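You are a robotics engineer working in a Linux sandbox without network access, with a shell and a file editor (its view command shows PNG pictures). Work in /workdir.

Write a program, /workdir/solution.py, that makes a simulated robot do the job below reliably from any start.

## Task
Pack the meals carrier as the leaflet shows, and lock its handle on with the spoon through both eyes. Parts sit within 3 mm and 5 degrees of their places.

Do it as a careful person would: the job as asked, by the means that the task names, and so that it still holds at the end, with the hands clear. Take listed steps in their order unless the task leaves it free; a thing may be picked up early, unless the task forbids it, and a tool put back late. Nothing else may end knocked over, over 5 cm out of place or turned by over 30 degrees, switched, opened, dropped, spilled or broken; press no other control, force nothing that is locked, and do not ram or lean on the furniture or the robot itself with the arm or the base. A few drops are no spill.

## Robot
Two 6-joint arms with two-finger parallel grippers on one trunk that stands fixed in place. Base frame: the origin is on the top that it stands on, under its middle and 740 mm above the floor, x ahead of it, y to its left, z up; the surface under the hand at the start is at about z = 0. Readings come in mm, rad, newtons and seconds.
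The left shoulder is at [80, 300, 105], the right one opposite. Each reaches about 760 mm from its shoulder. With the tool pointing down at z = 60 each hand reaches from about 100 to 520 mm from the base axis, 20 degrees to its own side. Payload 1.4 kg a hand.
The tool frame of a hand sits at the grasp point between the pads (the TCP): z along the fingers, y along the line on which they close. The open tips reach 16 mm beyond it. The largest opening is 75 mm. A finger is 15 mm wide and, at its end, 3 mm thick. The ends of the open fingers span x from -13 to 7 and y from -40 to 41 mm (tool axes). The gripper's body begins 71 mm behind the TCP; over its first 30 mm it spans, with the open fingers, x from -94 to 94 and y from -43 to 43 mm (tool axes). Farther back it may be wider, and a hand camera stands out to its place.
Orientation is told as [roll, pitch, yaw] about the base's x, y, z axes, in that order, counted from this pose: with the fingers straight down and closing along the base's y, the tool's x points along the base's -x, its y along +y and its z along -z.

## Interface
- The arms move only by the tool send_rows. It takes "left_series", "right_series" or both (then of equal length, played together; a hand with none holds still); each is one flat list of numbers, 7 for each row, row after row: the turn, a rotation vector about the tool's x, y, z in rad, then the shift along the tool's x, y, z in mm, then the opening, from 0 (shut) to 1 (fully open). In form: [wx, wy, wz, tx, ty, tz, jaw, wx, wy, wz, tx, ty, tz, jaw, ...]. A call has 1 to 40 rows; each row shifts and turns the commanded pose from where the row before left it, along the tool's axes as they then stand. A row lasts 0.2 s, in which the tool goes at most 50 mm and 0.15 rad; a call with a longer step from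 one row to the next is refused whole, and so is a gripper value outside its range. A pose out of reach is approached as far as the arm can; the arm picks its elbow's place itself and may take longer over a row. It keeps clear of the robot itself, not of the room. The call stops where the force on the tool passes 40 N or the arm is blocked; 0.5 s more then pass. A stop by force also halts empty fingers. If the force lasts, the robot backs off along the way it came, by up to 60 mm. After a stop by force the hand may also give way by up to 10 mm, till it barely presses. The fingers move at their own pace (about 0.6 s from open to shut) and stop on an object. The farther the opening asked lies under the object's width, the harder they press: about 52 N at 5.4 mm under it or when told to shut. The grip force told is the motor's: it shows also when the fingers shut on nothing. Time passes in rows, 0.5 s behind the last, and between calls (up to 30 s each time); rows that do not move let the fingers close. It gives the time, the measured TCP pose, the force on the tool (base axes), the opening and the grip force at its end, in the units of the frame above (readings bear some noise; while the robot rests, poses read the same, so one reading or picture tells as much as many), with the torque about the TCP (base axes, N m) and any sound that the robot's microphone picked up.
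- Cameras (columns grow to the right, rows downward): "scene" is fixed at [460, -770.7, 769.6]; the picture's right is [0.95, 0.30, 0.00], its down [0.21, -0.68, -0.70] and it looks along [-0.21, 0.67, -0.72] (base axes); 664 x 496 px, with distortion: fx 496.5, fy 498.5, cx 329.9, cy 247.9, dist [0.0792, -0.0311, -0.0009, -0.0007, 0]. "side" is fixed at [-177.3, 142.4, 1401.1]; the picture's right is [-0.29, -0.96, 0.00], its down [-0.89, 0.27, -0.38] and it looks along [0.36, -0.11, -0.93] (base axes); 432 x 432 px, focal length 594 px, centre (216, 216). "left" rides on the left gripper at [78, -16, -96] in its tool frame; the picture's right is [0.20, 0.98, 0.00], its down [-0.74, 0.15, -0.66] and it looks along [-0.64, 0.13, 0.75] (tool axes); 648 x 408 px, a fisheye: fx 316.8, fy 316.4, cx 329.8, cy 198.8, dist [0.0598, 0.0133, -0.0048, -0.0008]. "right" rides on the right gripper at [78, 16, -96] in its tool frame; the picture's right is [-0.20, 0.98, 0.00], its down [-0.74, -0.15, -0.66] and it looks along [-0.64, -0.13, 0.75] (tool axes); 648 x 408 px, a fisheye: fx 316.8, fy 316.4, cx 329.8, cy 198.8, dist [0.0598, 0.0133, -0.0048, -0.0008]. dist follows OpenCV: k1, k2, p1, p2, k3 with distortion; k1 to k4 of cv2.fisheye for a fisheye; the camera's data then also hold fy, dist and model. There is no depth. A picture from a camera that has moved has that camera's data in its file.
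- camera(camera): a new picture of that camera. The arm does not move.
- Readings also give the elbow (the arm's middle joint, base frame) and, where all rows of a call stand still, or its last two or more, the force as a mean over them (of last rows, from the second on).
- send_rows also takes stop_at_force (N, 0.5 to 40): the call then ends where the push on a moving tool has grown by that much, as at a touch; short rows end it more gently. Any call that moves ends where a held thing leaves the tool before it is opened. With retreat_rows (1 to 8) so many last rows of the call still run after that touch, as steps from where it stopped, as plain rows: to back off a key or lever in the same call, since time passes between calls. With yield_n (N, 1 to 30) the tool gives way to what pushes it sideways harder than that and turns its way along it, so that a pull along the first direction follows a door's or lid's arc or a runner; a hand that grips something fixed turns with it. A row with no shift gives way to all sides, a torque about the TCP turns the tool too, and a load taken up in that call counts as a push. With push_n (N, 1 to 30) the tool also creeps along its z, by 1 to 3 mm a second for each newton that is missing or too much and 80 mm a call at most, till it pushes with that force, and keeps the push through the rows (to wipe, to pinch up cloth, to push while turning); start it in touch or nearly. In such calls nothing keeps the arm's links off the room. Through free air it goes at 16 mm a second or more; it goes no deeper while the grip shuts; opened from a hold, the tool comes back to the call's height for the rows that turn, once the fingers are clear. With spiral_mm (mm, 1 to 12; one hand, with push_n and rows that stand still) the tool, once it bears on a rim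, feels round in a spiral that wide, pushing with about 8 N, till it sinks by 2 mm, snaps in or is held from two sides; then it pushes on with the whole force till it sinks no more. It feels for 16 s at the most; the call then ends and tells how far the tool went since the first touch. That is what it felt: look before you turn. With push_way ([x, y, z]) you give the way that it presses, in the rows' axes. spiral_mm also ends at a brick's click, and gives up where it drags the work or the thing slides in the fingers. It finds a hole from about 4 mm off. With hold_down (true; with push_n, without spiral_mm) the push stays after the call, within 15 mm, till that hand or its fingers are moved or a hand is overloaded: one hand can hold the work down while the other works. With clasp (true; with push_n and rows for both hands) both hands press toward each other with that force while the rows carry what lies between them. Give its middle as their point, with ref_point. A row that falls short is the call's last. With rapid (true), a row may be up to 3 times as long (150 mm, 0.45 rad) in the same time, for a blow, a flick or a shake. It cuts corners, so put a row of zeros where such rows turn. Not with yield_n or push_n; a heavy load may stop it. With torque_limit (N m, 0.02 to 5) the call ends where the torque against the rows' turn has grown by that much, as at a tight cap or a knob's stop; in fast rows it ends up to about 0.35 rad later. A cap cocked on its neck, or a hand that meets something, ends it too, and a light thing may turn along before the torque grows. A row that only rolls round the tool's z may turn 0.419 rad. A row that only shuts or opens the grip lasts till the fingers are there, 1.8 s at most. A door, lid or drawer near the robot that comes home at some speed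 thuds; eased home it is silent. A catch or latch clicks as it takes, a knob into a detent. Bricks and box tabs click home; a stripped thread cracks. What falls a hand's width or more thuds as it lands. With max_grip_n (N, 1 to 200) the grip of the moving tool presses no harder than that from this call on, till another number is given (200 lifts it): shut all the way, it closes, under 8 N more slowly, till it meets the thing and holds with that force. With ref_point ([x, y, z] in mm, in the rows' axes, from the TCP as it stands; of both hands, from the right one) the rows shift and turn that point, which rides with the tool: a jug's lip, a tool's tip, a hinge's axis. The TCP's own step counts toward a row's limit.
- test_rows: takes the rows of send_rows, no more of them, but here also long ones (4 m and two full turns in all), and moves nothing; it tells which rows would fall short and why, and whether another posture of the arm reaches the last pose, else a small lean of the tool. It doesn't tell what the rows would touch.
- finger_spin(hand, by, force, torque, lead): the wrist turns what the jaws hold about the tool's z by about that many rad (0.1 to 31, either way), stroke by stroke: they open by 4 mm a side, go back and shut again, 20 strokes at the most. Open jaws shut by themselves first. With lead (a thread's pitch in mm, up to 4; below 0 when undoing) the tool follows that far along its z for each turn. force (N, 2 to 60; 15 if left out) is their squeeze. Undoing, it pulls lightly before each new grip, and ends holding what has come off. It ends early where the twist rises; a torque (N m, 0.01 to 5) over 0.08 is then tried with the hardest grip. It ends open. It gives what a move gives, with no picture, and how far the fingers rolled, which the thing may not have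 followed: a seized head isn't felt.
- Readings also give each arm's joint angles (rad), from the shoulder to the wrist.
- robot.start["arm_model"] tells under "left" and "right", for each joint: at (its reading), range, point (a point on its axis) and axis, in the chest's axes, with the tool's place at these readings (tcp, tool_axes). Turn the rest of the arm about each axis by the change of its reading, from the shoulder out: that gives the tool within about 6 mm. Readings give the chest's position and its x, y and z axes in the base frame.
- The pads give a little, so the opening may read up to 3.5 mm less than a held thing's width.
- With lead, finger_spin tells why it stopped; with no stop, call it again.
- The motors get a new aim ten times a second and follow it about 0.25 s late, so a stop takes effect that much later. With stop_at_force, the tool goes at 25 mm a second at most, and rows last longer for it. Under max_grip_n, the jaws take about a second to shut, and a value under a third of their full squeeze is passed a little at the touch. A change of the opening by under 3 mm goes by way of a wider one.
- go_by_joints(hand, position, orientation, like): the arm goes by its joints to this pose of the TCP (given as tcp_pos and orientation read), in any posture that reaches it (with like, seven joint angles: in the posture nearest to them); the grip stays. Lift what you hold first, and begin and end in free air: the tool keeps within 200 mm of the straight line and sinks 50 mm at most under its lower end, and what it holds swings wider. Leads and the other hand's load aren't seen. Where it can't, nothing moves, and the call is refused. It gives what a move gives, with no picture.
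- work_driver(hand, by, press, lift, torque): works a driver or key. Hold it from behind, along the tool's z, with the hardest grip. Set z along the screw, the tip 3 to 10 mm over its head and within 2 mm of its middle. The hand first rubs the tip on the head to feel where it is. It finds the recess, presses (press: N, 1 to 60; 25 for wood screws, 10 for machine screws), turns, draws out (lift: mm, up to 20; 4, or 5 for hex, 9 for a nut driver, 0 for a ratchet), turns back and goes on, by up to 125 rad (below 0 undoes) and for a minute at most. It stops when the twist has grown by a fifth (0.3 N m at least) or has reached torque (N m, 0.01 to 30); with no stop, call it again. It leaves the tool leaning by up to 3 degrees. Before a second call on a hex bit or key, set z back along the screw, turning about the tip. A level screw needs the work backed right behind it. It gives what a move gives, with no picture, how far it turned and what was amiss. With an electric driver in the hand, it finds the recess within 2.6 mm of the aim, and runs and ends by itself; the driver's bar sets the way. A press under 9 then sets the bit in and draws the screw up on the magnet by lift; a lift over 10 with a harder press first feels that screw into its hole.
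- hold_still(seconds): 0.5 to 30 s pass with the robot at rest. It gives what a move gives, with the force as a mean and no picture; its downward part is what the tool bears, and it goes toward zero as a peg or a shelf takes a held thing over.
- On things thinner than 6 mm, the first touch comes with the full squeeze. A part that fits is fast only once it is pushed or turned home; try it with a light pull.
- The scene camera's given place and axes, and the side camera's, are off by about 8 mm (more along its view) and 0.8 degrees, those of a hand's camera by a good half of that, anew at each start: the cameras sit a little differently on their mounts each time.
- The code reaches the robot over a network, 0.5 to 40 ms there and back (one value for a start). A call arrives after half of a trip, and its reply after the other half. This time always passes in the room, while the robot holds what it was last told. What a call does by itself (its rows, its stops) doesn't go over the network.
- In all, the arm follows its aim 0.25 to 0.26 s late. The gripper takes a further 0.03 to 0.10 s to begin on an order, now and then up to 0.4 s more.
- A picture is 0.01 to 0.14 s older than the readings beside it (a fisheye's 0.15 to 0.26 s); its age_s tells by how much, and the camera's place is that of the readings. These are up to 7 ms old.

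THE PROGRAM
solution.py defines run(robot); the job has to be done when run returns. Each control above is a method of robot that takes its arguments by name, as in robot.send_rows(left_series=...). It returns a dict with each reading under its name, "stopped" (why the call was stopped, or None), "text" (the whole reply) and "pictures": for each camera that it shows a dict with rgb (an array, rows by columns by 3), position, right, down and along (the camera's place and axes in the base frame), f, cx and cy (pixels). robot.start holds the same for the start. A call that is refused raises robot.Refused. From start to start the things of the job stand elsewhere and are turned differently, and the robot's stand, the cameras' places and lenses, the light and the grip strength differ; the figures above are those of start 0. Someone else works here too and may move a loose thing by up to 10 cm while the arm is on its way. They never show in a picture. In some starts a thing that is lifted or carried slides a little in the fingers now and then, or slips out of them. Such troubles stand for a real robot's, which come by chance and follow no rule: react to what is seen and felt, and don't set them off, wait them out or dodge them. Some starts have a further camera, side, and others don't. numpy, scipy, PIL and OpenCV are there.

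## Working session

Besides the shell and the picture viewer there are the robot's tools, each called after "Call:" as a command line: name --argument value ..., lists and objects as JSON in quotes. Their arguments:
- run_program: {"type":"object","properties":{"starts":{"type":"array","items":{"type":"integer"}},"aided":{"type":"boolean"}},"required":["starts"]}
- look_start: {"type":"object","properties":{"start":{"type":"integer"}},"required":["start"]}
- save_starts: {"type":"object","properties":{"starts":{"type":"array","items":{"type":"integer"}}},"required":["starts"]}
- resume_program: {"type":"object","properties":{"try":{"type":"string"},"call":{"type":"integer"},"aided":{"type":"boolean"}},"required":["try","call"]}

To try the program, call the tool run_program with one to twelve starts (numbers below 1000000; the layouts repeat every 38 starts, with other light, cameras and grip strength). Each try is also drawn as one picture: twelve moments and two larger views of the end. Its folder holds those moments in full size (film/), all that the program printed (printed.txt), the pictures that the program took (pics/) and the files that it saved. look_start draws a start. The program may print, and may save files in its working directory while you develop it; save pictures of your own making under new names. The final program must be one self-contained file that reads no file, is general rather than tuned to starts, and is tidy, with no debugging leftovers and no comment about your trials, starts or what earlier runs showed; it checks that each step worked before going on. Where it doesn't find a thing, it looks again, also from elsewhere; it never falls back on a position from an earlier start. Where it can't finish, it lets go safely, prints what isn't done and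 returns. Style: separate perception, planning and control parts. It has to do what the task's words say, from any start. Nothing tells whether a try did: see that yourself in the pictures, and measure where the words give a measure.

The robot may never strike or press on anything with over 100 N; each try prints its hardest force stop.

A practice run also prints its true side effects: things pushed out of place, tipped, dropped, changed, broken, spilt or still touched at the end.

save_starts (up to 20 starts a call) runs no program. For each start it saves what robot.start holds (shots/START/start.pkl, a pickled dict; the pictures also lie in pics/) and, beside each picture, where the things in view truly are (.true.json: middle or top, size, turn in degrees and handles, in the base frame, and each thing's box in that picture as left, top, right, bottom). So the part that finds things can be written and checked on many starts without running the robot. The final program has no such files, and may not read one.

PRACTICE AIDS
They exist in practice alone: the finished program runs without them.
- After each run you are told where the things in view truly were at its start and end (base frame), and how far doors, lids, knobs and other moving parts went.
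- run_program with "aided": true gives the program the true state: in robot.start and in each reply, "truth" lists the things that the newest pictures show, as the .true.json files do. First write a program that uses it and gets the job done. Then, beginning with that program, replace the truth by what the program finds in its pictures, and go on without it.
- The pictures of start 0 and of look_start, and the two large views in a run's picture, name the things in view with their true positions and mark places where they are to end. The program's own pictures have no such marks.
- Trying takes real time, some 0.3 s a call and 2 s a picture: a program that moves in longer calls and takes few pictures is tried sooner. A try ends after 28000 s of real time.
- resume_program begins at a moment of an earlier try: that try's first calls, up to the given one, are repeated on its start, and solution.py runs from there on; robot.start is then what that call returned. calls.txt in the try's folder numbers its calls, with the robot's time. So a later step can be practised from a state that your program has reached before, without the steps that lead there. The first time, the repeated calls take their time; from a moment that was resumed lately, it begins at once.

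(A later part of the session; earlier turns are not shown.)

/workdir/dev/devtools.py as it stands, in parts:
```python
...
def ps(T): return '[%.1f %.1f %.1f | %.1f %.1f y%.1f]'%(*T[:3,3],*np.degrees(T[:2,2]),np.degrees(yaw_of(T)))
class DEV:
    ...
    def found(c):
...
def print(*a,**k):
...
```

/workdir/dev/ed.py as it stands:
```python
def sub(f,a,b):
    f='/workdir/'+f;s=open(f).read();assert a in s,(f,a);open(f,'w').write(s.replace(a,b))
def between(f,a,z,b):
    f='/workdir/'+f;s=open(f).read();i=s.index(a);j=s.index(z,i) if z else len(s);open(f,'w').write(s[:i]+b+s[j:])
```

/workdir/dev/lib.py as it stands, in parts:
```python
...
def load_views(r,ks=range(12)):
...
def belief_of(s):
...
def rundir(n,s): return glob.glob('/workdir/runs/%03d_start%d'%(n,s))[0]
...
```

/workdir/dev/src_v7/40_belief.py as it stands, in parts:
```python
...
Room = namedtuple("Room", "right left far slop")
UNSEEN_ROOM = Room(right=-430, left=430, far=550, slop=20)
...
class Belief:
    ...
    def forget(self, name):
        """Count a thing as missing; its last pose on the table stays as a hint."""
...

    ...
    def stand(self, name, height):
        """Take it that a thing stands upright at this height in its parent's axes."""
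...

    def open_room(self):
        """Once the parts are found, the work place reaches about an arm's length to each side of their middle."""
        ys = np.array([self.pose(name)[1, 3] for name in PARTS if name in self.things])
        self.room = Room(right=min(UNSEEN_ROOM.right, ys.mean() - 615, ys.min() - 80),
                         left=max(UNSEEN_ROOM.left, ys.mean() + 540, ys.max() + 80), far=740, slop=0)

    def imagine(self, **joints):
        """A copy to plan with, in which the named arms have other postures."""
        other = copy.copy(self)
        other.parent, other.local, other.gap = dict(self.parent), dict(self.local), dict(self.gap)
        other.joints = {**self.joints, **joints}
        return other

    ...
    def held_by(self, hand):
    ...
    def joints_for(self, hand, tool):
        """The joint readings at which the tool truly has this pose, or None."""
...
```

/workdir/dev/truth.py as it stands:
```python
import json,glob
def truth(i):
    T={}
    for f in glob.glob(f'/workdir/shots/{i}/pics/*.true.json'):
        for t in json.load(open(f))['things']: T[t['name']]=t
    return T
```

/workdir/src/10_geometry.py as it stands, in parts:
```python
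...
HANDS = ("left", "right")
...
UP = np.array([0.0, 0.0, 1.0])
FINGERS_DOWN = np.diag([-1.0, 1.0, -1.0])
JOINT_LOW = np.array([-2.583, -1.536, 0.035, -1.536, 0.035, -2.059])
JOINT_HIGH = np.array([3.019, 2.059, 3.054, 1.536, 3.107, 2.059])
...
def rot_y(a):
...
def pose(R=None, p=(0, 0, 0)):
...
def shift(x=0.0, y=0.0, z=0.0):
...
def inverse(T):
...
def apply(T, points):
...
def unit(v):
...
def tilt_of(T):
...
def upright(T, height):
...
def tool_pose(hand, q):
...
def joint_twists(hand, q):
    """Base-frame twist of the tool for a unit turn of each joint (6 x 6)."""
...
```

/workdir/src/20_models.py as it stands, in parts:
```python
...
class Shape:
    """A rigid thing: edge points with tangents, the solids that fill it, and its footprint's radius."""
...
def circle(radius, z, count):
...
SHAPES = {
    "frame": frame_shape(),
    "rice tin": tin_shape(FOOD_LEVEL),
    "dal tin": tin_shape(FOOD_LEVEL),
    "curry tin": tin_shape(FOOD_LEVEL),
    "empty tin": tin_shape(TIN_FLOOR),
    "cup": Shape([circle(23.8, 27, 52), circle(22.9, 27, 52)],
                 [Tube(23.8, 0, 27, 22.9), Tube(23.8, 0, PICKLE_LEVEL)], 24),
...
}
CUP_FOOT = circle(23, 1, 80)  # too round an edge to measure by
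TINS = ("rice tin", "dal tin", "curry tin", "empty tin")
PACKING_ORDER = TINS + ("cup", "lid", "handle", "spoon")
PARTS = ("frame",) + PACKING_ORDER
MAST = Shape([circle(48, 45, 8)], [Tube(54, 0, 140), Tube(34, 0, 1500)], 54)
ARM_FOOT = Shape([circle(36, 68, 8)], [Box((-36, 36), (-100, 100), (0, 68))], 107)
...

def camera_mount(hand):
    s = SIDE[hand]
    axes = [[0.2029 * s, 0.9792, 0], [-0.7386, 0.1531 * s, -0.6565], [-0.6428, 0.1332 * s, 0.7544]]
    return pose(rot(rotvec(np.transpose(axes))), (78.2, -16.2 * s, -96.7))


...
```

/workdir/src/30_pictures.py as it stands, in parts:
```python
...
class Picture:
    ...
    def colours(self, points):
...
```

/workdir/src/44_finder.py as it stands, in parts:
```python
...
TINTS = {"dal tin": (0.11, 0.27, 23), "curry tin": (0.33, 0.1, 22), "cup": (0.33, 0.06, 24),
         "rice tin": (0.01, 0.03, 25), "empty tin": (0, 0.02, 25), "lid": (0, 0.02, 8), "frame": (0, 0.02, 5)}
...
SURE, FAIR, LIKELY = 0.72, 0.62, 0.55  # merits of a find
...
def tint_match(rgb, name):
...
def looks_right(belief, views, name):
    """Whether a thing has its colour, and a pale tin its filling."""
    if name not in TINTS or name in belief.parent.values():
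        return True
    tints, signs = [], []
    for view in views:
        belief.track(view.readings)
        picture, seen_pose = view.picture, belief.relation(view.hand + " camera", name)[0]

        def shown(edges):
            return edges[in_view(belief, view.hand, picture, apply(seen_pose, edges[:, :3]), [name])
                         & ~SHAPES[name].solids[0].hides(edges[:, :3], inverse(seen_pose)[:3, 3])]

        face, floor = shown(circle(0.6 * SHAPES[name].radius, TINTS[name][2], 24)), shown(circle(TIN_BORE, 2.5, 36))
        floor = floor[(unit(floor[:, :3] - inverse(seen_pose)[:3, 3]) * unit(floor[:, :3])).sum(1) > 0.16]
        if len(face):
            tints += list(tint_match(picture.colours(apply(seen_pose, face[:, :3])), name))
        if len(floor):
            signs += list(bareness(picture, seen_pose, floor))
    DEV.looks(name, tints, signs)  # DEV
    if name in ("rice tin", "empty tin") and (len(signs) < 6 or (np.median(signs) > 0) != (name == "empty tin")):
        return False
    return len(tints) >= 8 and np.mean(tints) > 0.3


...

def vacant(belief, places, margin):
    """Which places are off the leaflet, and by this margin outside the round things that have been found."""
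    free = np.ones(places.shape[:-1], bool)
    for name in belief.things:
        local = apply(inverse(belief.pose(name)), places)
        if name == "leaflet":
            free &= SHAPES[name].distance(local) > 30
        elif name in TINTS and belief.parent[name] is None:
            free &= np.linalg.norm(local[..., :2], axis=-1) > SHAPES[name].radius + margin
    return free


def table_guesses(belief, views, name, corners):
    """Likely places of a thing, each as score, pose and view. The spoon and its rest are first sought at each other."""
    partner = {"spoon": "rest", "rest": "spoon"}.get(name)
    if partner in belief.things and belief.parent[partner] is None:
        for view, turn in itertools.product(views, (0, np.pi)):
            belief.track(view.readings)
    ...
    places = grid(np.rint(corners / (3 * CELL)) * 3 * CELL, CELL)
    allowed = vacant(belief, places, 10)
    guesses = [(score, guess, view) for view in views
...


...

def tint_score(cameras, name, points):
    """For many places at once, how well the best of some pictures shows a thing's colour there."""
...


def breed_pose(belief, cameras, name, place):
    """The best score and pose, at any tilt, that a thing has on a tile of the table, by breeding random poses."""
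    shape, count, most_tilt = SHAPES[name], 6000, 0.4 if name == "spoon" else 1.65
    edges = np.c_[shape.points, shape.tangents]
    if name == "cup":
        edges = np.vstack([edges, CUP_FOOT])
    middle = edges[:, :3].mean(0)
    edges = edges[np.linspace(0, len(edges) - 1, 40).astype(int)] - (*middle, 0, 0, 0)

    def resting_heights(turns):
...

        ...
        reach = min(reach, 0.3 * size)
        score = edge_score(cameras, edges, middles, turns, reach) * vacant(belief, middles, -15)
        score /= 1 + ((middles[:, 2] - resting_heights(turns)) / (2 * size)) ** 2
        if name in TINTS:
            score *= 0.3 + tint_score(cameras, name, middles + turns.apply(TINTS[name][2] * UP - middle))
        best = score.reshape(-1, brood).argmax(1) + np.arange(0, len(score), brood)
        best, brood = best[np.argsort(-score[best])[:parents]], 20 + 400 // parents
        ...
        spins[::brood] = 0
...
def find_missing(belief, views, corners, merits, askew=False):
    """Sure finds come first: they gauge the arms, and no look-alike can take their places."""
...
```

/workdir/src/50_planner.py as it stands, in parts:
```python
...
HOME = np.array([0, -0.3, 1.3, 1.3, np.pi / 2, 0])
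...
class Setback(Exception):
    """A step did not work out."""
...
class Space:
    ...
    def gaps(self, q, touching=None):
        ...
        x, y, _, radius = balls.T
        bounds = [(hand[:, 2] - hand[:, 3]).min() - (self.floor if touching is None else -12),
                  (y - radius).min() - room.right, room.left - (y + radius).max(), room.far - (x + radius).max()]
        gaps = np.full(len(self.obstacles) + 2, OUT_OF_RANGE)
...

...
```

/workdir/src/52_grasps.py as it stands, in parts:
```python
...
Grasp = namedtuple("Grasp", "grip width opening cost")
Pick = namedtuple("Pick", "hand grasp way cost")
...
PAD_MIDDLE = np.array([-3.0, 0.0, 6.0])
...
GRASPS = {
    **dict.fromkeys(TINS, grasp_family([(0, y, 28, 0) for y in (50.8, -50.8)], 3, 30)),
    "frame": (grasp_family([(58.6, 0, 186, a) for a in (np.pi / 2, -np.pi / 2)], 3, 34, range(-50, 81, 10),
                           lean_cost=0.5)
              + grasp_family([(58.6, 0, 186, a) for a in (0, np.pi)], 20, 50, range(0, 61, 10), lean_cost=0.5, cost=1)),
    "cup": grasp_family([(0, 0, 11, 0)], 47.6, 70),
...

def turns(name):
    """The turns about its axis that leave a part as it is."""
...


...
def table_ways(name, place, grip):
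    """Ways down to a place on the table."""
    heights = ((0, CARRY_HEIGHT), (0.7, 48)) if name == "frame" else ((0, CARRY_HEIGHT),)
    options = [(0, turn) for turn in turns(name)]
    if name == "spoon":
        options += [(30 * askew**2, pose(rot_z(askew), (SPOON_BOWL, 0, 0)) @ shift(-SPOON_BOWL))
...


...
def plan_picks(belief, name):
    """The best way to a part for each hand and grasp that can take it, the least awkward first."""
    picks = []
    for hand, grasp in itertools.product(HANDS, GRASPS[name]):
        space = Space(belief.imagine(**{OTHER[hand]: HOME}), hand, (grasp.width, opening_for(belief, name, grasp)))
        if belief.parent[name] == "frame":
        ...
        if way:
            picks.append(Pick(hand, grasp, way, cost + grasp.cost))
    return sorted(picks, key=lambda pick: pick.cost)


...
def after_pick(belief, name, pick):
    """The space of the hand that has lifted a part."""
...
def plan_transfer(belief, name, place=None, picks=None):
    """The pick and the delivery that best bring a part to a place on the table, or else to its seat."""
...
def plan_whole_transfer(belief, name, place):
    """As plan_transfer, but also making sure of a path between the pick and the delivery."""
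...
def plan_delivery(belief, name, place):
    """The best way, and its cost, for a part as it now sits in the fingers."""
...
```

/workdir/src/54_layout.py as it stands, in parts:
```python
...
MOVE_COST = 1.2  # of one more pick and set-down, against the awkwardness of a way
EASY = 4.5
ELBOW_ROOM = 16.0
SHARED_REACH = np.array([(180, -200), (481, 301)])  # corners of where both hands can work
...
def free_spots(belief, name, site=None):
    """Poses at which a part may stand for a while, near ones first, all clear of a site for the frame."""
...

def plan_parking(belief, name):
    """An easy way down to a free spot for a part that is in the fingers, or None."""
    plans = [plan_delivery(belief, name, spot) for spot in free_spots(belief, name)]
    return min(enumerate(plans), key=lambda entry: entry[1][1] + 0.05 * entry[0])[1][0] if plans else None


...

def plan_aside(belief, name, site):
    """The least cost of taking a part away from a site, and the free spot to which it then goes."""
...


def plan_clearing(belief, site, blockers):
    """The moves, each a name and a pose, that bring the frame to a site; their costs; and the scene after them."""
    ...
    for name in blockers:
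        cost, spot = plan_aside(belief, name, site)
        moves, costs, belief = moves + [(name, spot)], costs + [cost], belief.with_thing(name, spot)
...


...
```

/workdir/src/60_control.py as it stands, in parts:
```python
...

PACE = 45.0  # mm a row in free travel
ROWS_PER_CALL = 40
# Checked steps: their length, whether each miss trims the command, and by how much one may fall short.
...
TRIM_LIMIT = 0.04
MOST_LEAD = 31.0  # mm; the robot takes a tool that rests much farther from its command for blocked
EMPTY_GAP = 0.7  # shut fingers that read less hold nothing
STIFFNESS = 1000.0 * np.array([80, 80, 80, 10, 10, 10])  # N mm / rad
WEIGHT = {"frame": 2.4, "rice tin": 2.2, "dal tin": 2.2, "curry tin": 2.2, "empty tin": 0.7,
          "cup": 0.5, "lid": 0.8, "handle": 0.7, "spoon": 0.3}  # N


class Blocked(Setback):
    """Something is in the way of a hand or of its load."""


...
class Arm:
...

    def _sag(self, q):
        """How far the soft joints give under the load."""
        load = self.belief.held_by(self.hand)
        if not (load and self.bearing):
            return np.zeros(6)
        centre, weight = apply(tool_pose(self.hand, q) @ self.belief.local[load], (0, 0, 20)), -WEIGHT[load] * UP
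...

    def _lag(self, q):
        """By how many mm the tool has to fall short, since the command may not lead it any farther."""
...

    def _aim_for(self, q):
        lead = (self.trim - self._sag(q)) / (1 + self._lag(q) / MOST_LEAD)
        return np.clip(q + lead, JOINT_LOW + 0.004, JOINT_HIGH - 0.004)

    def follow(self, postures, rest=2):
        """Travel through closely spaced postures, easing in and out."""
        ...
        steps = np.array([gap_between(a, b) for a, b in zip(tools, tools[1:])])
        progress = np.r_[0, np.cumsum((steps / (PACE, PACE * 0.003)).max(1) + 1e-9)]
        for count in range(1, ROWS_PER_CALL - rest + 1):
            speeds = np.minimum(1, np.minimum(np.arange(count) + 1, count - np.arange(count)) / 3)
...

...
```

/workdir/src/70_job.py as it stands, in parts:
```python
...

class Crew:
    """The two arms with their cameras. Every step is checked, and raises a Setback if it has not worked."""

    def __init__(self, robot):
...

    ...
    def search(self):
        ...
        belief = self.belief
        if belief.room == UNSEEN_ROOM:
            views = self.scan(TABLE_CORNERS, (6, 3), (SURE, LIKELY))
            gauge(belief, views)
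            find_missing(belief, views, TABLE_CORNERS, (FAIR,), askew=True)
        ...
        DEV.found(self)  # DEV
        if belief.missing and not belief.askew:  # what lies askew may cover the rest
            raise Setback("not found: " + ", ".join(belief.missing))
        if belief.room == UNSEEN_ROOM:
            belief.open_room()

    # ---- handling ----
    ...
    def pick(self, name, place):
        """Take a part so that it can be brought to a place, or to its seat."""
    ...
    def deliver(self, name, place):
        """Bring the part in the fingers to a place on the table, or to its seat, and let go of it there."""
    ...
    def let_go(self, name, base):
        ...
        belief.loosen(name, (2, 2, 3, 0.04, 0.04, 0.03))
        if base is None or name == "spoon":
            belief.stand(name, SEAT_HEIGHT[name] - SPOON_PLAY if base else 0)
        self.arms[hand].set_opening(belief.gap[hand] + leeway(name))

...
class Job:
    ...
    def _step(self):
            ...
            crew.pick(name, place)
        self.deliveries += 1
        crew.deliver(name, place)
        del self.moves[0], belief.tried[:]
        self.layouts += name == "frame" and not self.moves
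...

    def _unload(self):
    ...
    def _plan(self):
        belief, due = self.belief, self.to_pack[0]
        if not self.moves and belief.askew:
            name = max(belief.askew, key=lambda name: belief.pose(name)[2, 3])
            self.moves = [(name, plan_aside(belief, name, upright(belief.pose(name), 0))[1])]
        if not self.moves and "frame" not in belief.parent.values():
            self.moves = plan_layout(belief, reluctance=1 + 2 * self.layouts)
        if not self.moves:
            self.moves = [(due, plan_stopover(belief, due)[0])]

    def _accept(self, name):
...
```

View /workdir/dev/a.png

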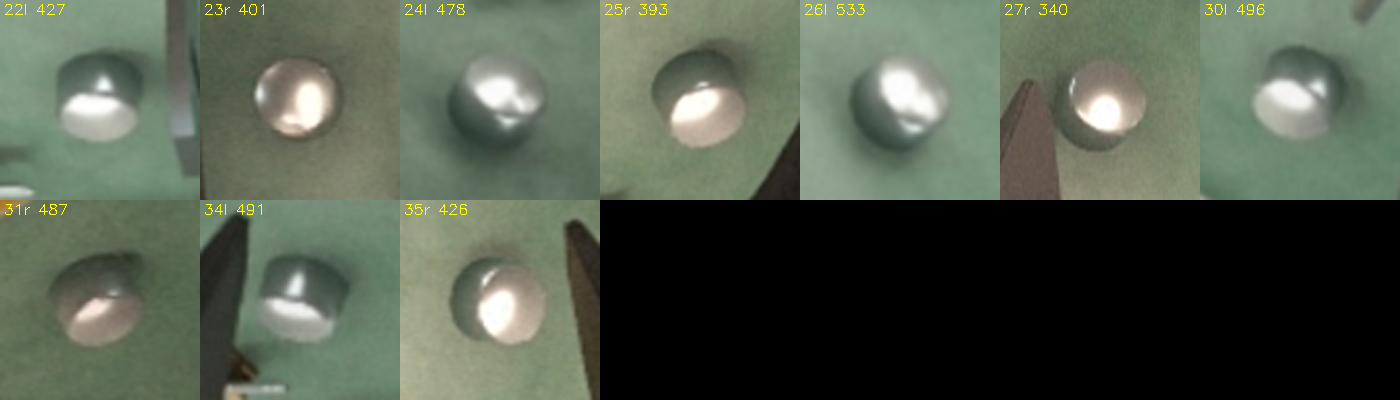

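```bash
cd /workdir && export OMP_NUM_THREADS=1 OPENBLAS_NUM_THREADS=1; cp -r src dev/src_v8; python - <<'E'
exec(open('/workdir/dev/ed.py').read())
G,M,P,B,S,F,PL,GR,L,C,J=['src/'+n+'.py' for n in '10_geometry 20_models 30_pictures 40_belief 42_sight 44_finder 50_planner 52_grasps 54_layout 60_control 70_job'.split()]
# revert lead limit; sag model moves to the models
sub(C,'MOST_LEAD = 31.0  # mm; the robot takes a tool that rests much farther from its command for blocked\n','')
between(C,'    def _lag(','    def follow(','''    def _aim_for(self, q):
        return np.clip(q - self._sag(q) + self.trim, JOINT_LOW + 0.004, JOINT_HIGH - 0.004)

''')
sub(C,' + self._lag(q)','')
between(C,'STIFFNESS =','\n\nclass Blocked','')
between(C,'    def _sag(','    def _aim_for','''    def _sag(self, q):
        load = self.belief.held_by(self.hand)
        return sag(self.hand, q, load, self.belief.local[load]) if load and self.bearing else np.zeros(6)

''')
sub(M,'''def camera_mount(hand):''','''def sag(hand, q, name, local):
    """How far the soft joints give under a part that has this pose in the tool's axes."""
    centre, weight = apply(tool_pose(hand, q) @ local, (0, 0, 20)), -WEIGHT[name] * UP
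    return np.r_[weight, np.cross(centre, weight)] @ joint_twists(hand, q) / STIFFNESS


def camera_mount(hand):''')
sub(M,'''MAST = Shape(''','''WEIGHT = {"frame": 2.4, "rice tin": 2.2, "dal tin": 2.2, "curry tin": 2.2, "empty tin": 0.7,
          "cup": 0.5, "lid": 0.8, "handle": 0.7, "spoon": 0.3}  # N

STIFFNESS = 1000.0 * np.array([80, 80, 80, 10, 10, 10])  # of the joints, N mm / rad
MAST = Shape(''')
sub(GR,'''        if way:
            picks.append(Pick(hand, grasp, way, cost + grasp.cost))
''','''        if way:
            wrist_sag = sag(hand, belief.joints_for(hand, way[-1] @ grasp.grip), name, inverse(grasp.grip))[3:]
            picks.append(Pick(hand, grasp, way, cost + grasp.cost + 150 * max(0, np.linalg.norm(wrist_sag) - 0.06)))
''')
# gentle carrying
sub(C,'PACE = 45.0  # mm a row in free travel\n','PACE, LADEN_PACE = 45.0, 28.0  # mm a row in free travel\n')
sub(C,'''        progress = np.r_[0, np.cumsum((steps / (PACE, PACE * 0.003)).max(1) + 1e-9)]
''','''        pace = LADEN_PACE if self.belief.held_by(self.hand) else PACE
        progress = np.r_[0, np.cumsum((steps / (pace, pace * 0.003)).max(1) + 1e-9)]
''')
# the room follows the parts
between(B,'    def open_room(','    def imagine(','''    def open_room(self):
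        """The work place reaches an arm's length to each side of the parts as first found, and wherever one gets to."""
        ys = np.array([self.pose(name)[1, 3] for name in PARTS if name in self.things])
        sides = [self.room.right, self.room.left, ys.min() - 80, ys.max() + 80]
        if self.room == UNSEEN_ROOM:
            sides += [ys.mean() - 615, ys.mean() + 540]
        self.room = Room(right=min(sides), left=max(sides), far=740, slop=0)

''')
sub(J,'''        if belief.room == UNSEEN_ROOM:
            belief.open_room()
''','''        belief.open_room()
''')
# the table at close work
sub(PL,'''        bounds = [(hand[:, 2] - hand[:, 3]).min() - (self.floor if touching is None else -12),
''','''        height = (hand[:, 2] - hand[:, 3]).min()
        bounds = [height - self.floor if touching is None else 3 * (height - 2),
''')
# fallen parts
sub(M,'''    "cup": Shape([circle(23.8, 27, 52), circle(22.9, 27, 52)],''','''    "cup": Shape([circle(23.8, 27, 52), circle(22.9, 27, 52), circle(23.2, 0, 44)],''')
sub(M,'CUP_FOOT = circle(23, 1, 80)  # too round an edge to measure by\n','')
sub(F,'''    shape, count, most_tilt = SHAPES[name], 6000, 0.4 if name == "spoon" else 1.65
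    edges = np.c_[shape.points, shape.tangents]
    if name == "cup":
        edges = np.vstack([edges, CUP_FOOT])
    middle = edges[:, :3].mean(0)
    edges = edges[np.linspace(0, len(edges) - 1, 40).astype(int)] - (*middle, 0, 0, 0)
''','''    shape, count, most_tilt = SHAPES[name], 6000, {"spoon": 0.4, "cup": np.pi}.get(name, 1.65)
    middle = shape.points.mean(0)
    edges = np.c_[shape.points - middle, shape.tangents][np.linspace(0, len(shape.points) - 1, 40).astype(int)]
''')
between(F,'def tint_score(','def breed_pose(','''def tint_score(cameras, name, points, axes):
    """For many poses at once, how well the best of some pictures shows a thing's colour, if its top faces any."""
    scores = [np.where((unit(inverse(to_camera)[:3, 3] - points) * axes).sum(1) > 0.1,
                       tint_match(picture.colours(apply(to_camera, points)), name), -1)
              for picture, to_camera in cameras]
    return np.where(np.max(scores, 0) < 0, 0.5, np.max(scores, 0))


''')
sub(F,'''            score *= 0.3 + tint_score(cameras, name, middles + turns.apply(TINTS[name][2] * UP - middle))
''','''            tops = middles + turns.apply(TINTS[name][2] * UP - middle)
            score *= 0.3 + tint_score(cameras, name, tops, turns.apply(UP))
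''')
sub(F,'vacant(belief, middles, -15)','vacant(belief, middles)')
sub(F,'vacant(belief, places, 10)','vacant(belief, places)')
sub(F,'''def vacant(belief, places, margin):
    """Which places are off the leaflet, and by this margin outside the round things that have been found."""''','''def vacant(belief, places):
    """Which places are off the leaflet, and off the round things that have been found."""''')
sub(F,'SHAPES[name].radius + margin','SHAPES[name].radius + 10')
sub(F,'''    if name not in TINTS or name in belief.parent.values():
        return True
''','''    if name not in TINTS or name in belief.parent.values() or tilt_of(belief.pose(name)) > np.pi - 0.15:
        return True
''')
sub(F,'''"""Whether a thing has its colour, and a pale tin its filling."""''','''"""Whether a thing has its colour, and a pale tin its filling, unless it is covered or upside down."""''')
sub(GR,'''def turns(name):''','''def rolled_grasps(name, place, rise, leans):
    """Grasps of a round part from all around the closing line, for when it has fallen over."""
    usual = GRASPS[name][0]
    return [usual._replace(cost=2 * abs(lean - 0.1),
                           grip=pose(rot_y(-lean) @ FINGERS_DOWN, place + rise * np.cos(lean) * UP) @ shift(*-PAD_MIDDLE))
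            for lean in np.radians(leans)]


def turns(name):''')
between(GR,'def rolled_grasps(','def turns(name):','''def rolled_grasps(spots, width, opening, leans, rise=0):
    """Grasps from all around the closing line; the pads' middle rises from its spot as the hand gets upright."""
    return [Grasp(pose(rot_y(-lean) @ FINGERS_DOWN, spot + rise * np.cos(lean) * UP) @ shift(*-PAD_MIDDLE),
                  width, opening, 2 * abs(lean - 0.1)) for spot in spots for lean in np.radians(leans)]


FALLEN_GRASPS = {
    **GRASPS,
    **dict.fromkeys(TINS, rolled_grasps([(0, y, 39) for y in (50.8, -50.8)], 3, 30, range(-60, 61, 10))),
    "cup": rolled_grasps([(0, 0, 13.5)], 47.6, 70, range(-180, 180, 9), rise=8),
}


''')
sub(GR,'''    for hand, grasp in itertools.product(HANDS, GRASPS[name]):
''','''    for hand, grasp in itertools.product(HANDS, (FALLEN_GRASPS if name in belief.askew else GRASPS)[name]):
''')
sub(GR,'''    """Ways down to a place on the table."""
''','''    """Ways down to a place on the table. Of a round part that leans, neither finger may come to lie underneath."""
''')
sub(GR,'''    options = [(0, turn) for turn in turns(name)]
''','''    options = [(0, turn) for turn in turns(name) if SHAPES[name].symmetry or abs((place @ turn @ grip)[2, 1]) < 0.3]
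''')
sub(L,'''def plan_parking(belief, name):
    """An easy way down to a free spot for a part that is in the fingers, or None."""
    plans = [plan_delivery(belief, name, spot) for spot in free_spots(belief, name)]
''','''def leaning_spots(name, spots):
    """The spots as they are, then groups of ever more tilted poses on them, from which a round part tips on by itself."""
    yield spots
    for tilt in () if SHAPES[name].symmetry else (0.3, 0.6, 0.85, np.pi / 2, 1.85):
        leaning = pose(rot_y(tilt), (0, 0, -(SHAPES[name].points @ rot_y(tilt)[2]).min()))
        yield [spot @ turn @ leaning for spot in spots[::2] for turn in turns(name)[::4]]


def plan_righting(belief, name):
    """The most upright pose on a free spot to which one transfer brings a part that is askew, or None."""
    picks = plan_picks(belief, name)[:12]
    for spots in leaning_spots(name, free_spots(belief, name, upright(belief.pose(name), 0))):
        cost, spot = cheapest_spot(belief, name, picks, spots)
        if cost < HARD:
            return spot
    return spot if cost < np.inf else None


def plan_parking(belief, name):
    """An easy way down to a free spot for a part that is in the fingers, as upright as can be, or None."""
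    for spots in leaning_spots(name, free_spots(belief, name)):
        plans = [plan_delivery(belief, name, spot) for spot in spots]
        costs = [cost + 0.7 * k / len(plans) for k, (_, cost) in enumerate(plans)]
        if np.isfinite(costs).any():
            return plans[np.argmin(costs)][0]
    return None
''')
sub(L,'''    return min(enumerate(plans), key=lambda entry: entry[1][1] + 0.05 * entry[0])[1][0] if plans else None
''','')
between(L,'def plan_aside(','def plan_clearing(','')
sub(L,'''def leaning_spots(''','''def cheapest_spot(belief, name, picks, spots):
    """The least cost of a transfer to one of these spots, and that spot."""
    options = [(plan_transfer(belief, name, spot, picks).cost + 0.03 * k, spot) for k, spot in enumerate(spots)]
    return min(options, key=lambda option: option[0], default=(np.inf, belief.pose(name)))


def leaning_spots(''')
sub(L,'cost, spot = plan_aside(belief, name, site)','cost, spot = cheapest_spot(belief, name, plan_picks(belief, name), free_spots(belief, name, site))')
sub(L,'EASY = 4.5\n','EASY, HARD = 4.5, 12.0\n')
between(J,'        if not self.moves and belief.askew:','        if not self.moves and "frame" not in','''        if not self.moves and belief.askew:
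            name = max(belief.askew, key=lambda name: belief.pose(name)[2, 3])
            spot = plan_righting(belief, name)
            if spot is None:
                belief.forget(name)
                raise Setback(f"no hand can stand the {name} up")
            self.moves = [(name, spot)]
''')
sub(J,'''        self.deliveries += 1
        crew.deliver(name, place)
''','''        if place is not None and tilt_of(place) > TIPPING:
            self._unload()
            raise Setback(f"the {name} has yet to be seen upright")
        self.deliveries += 1
        crew.deliver(name, place)
''')
sub(J,'''        if base is None or name == "spoon":
            belief.stand(''','''        if base is None and tilt_of(belief.pose(name)) > TIPPING:
            belief.forget(name)
        elif base is None or name == "spoon":
            belief.stand(''')
sub(J,'''

class Crew:''','''
TIPPING = 0.2  # what is let go at a greater tilt has to be found anew


class Crew:''')
sub(J,'''        if belief.missing and not belief.askew:
            self.moves''','''        covered = belief.askew or self.load and not set(belief.missing) & set(belief.local)
        if belief.missing and not covered:
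            self.moves''')
E
cat > dev/cuptest.py <<'E'
exec(open('/workdir/dev/lib.py').read())
for r,ks in ((rundir(24,145),range(148,156)),(rundir(25,153),range(20,28))):
    V,S=load_views(r,ks);b=belief_of(S[-1]);last=np.array([b.local['cup'][:2,3]]);c=np.array([last.min(0)-220,last.max(0)+220])
    t=time.time();find_missing(b,V,c,(FAIR,),True);print(time.time()-t,b.missing,ps(b.local['cup']),tilt_of(b.local['cup']))
    if not b.missing:
        b.joints={h:HOME for h in HANDS};b.tried=[]
        t=time.time();print([(p.hand[0],round(float(p.cost),1)) for p in plan_picks(b,'cup')]);sp=plan_righting(b,'cup');print(sp is not None and (ps(sp),tilt_of(sp)),time.time()-t)
        tr=plan_whole_transfer(b,'cup',sp);print(tr.cost,tr.pick.hand,[b.joints_for(tr.pick.hand,T@tr.pick.grasp.grip) for T in (tr.pick.way[-1],tr.delivery[-1])])
        t=time.time();sc=after_pick(b,'cup',tr.pick).belief;sc.gap[tr.pick.hand]=47;w=plan_parking(sc,'cup');print(ps(w[-1]),tilt_of(w[-1]),plan_delivery(sc,'cup',w[-1])[1],time.time()-t)
E
python dev/cuptest.py
```

```text
  guess cup s0.29 (466,96) m0.00 t0.08 f1.75/4
  guess cup s0.28 (516,211) m0.00 t0.00 f-2.14/16
  guess cup s0.27 (453,90) m0.00 t0.08 f-1.88/6
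  guess cup s0.27 (158,21) m0.00
  guess cup s0.26 (464,72) m0.00 t0.08 f0.96/7
  guess cup s0.20 (412,155) m0.00
9.529951810836792 ['cup'] [313.2 58.8 136.1 | 0.0 0.0 y-14.9] 0.0009485791629133797
  guess cup s0.34 (407,6) m0.00 t0.03 f-0.85/85
  guess cup s0.33 (407,6) m0.54
  guess cup s0.22 (500,57) m0.00 t0.00 f1.34/7
  guess cup s0.21 (491,205) m0.00 t0.04 f1.63/23
  guess cup s0.20 (397,194) m0.00
  guess cup s0.19 (670,335) m0.00
7.379021406173706 ['cup'] [452.0 132.0 79.8 | -0.5 0.2 y8.5] 0.008379917797609663
```

```bash
cd /workdir && ls && wc -l src/*.py && ls dev | head -100
```

```text
build.py
dev
pics
runs
shots
solution.py
src
start0
   205 src/10_geometry.py
   264 src/20_models.py
   193 src/30_pictures.py
   209 src/40_belief.py
   114 src/42_sight.py
   297 src/44_finder.py
   280 src/50_planner.py
   237 src/52_grasps.py
   164 src/54_layout.py
   153 src/60_control.py
   401 src/70_job.py
  2517 total
a.png
aided.py
aided_maps.pkl
all.txt
askew107.pkl
askew132.pkl
askewtest.py
b.png
c.png
cam0.py
cams20.pkl
cams5.pkl
cuptest.py
d.png
devtools.py
dims.pkl
dims5.pkl
droop.py
ed.py
exp.py
expl.py
findtest.py
kin.py
leaf.png
leafims.pkl
lib.py
lib0.py
mont.py
o1
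o2
off1.py
off2.py
off2b.py
off3.py
off4.py
off_004_start5.pkl
off_006_start20.pkl
release.py
replay.py
scenes0.png
scenes12.png
scenes24.png
scenes36.png
seatstat.py
shapes0.py
sites.py
slips.py
spoonstat.py
src_v1
src_v2
src_v3
src_v4
src_v5
src_v6
src_v7
src_v8
survey_opt.py
t.py
t2.py
tr
truth.py
unused.py
```

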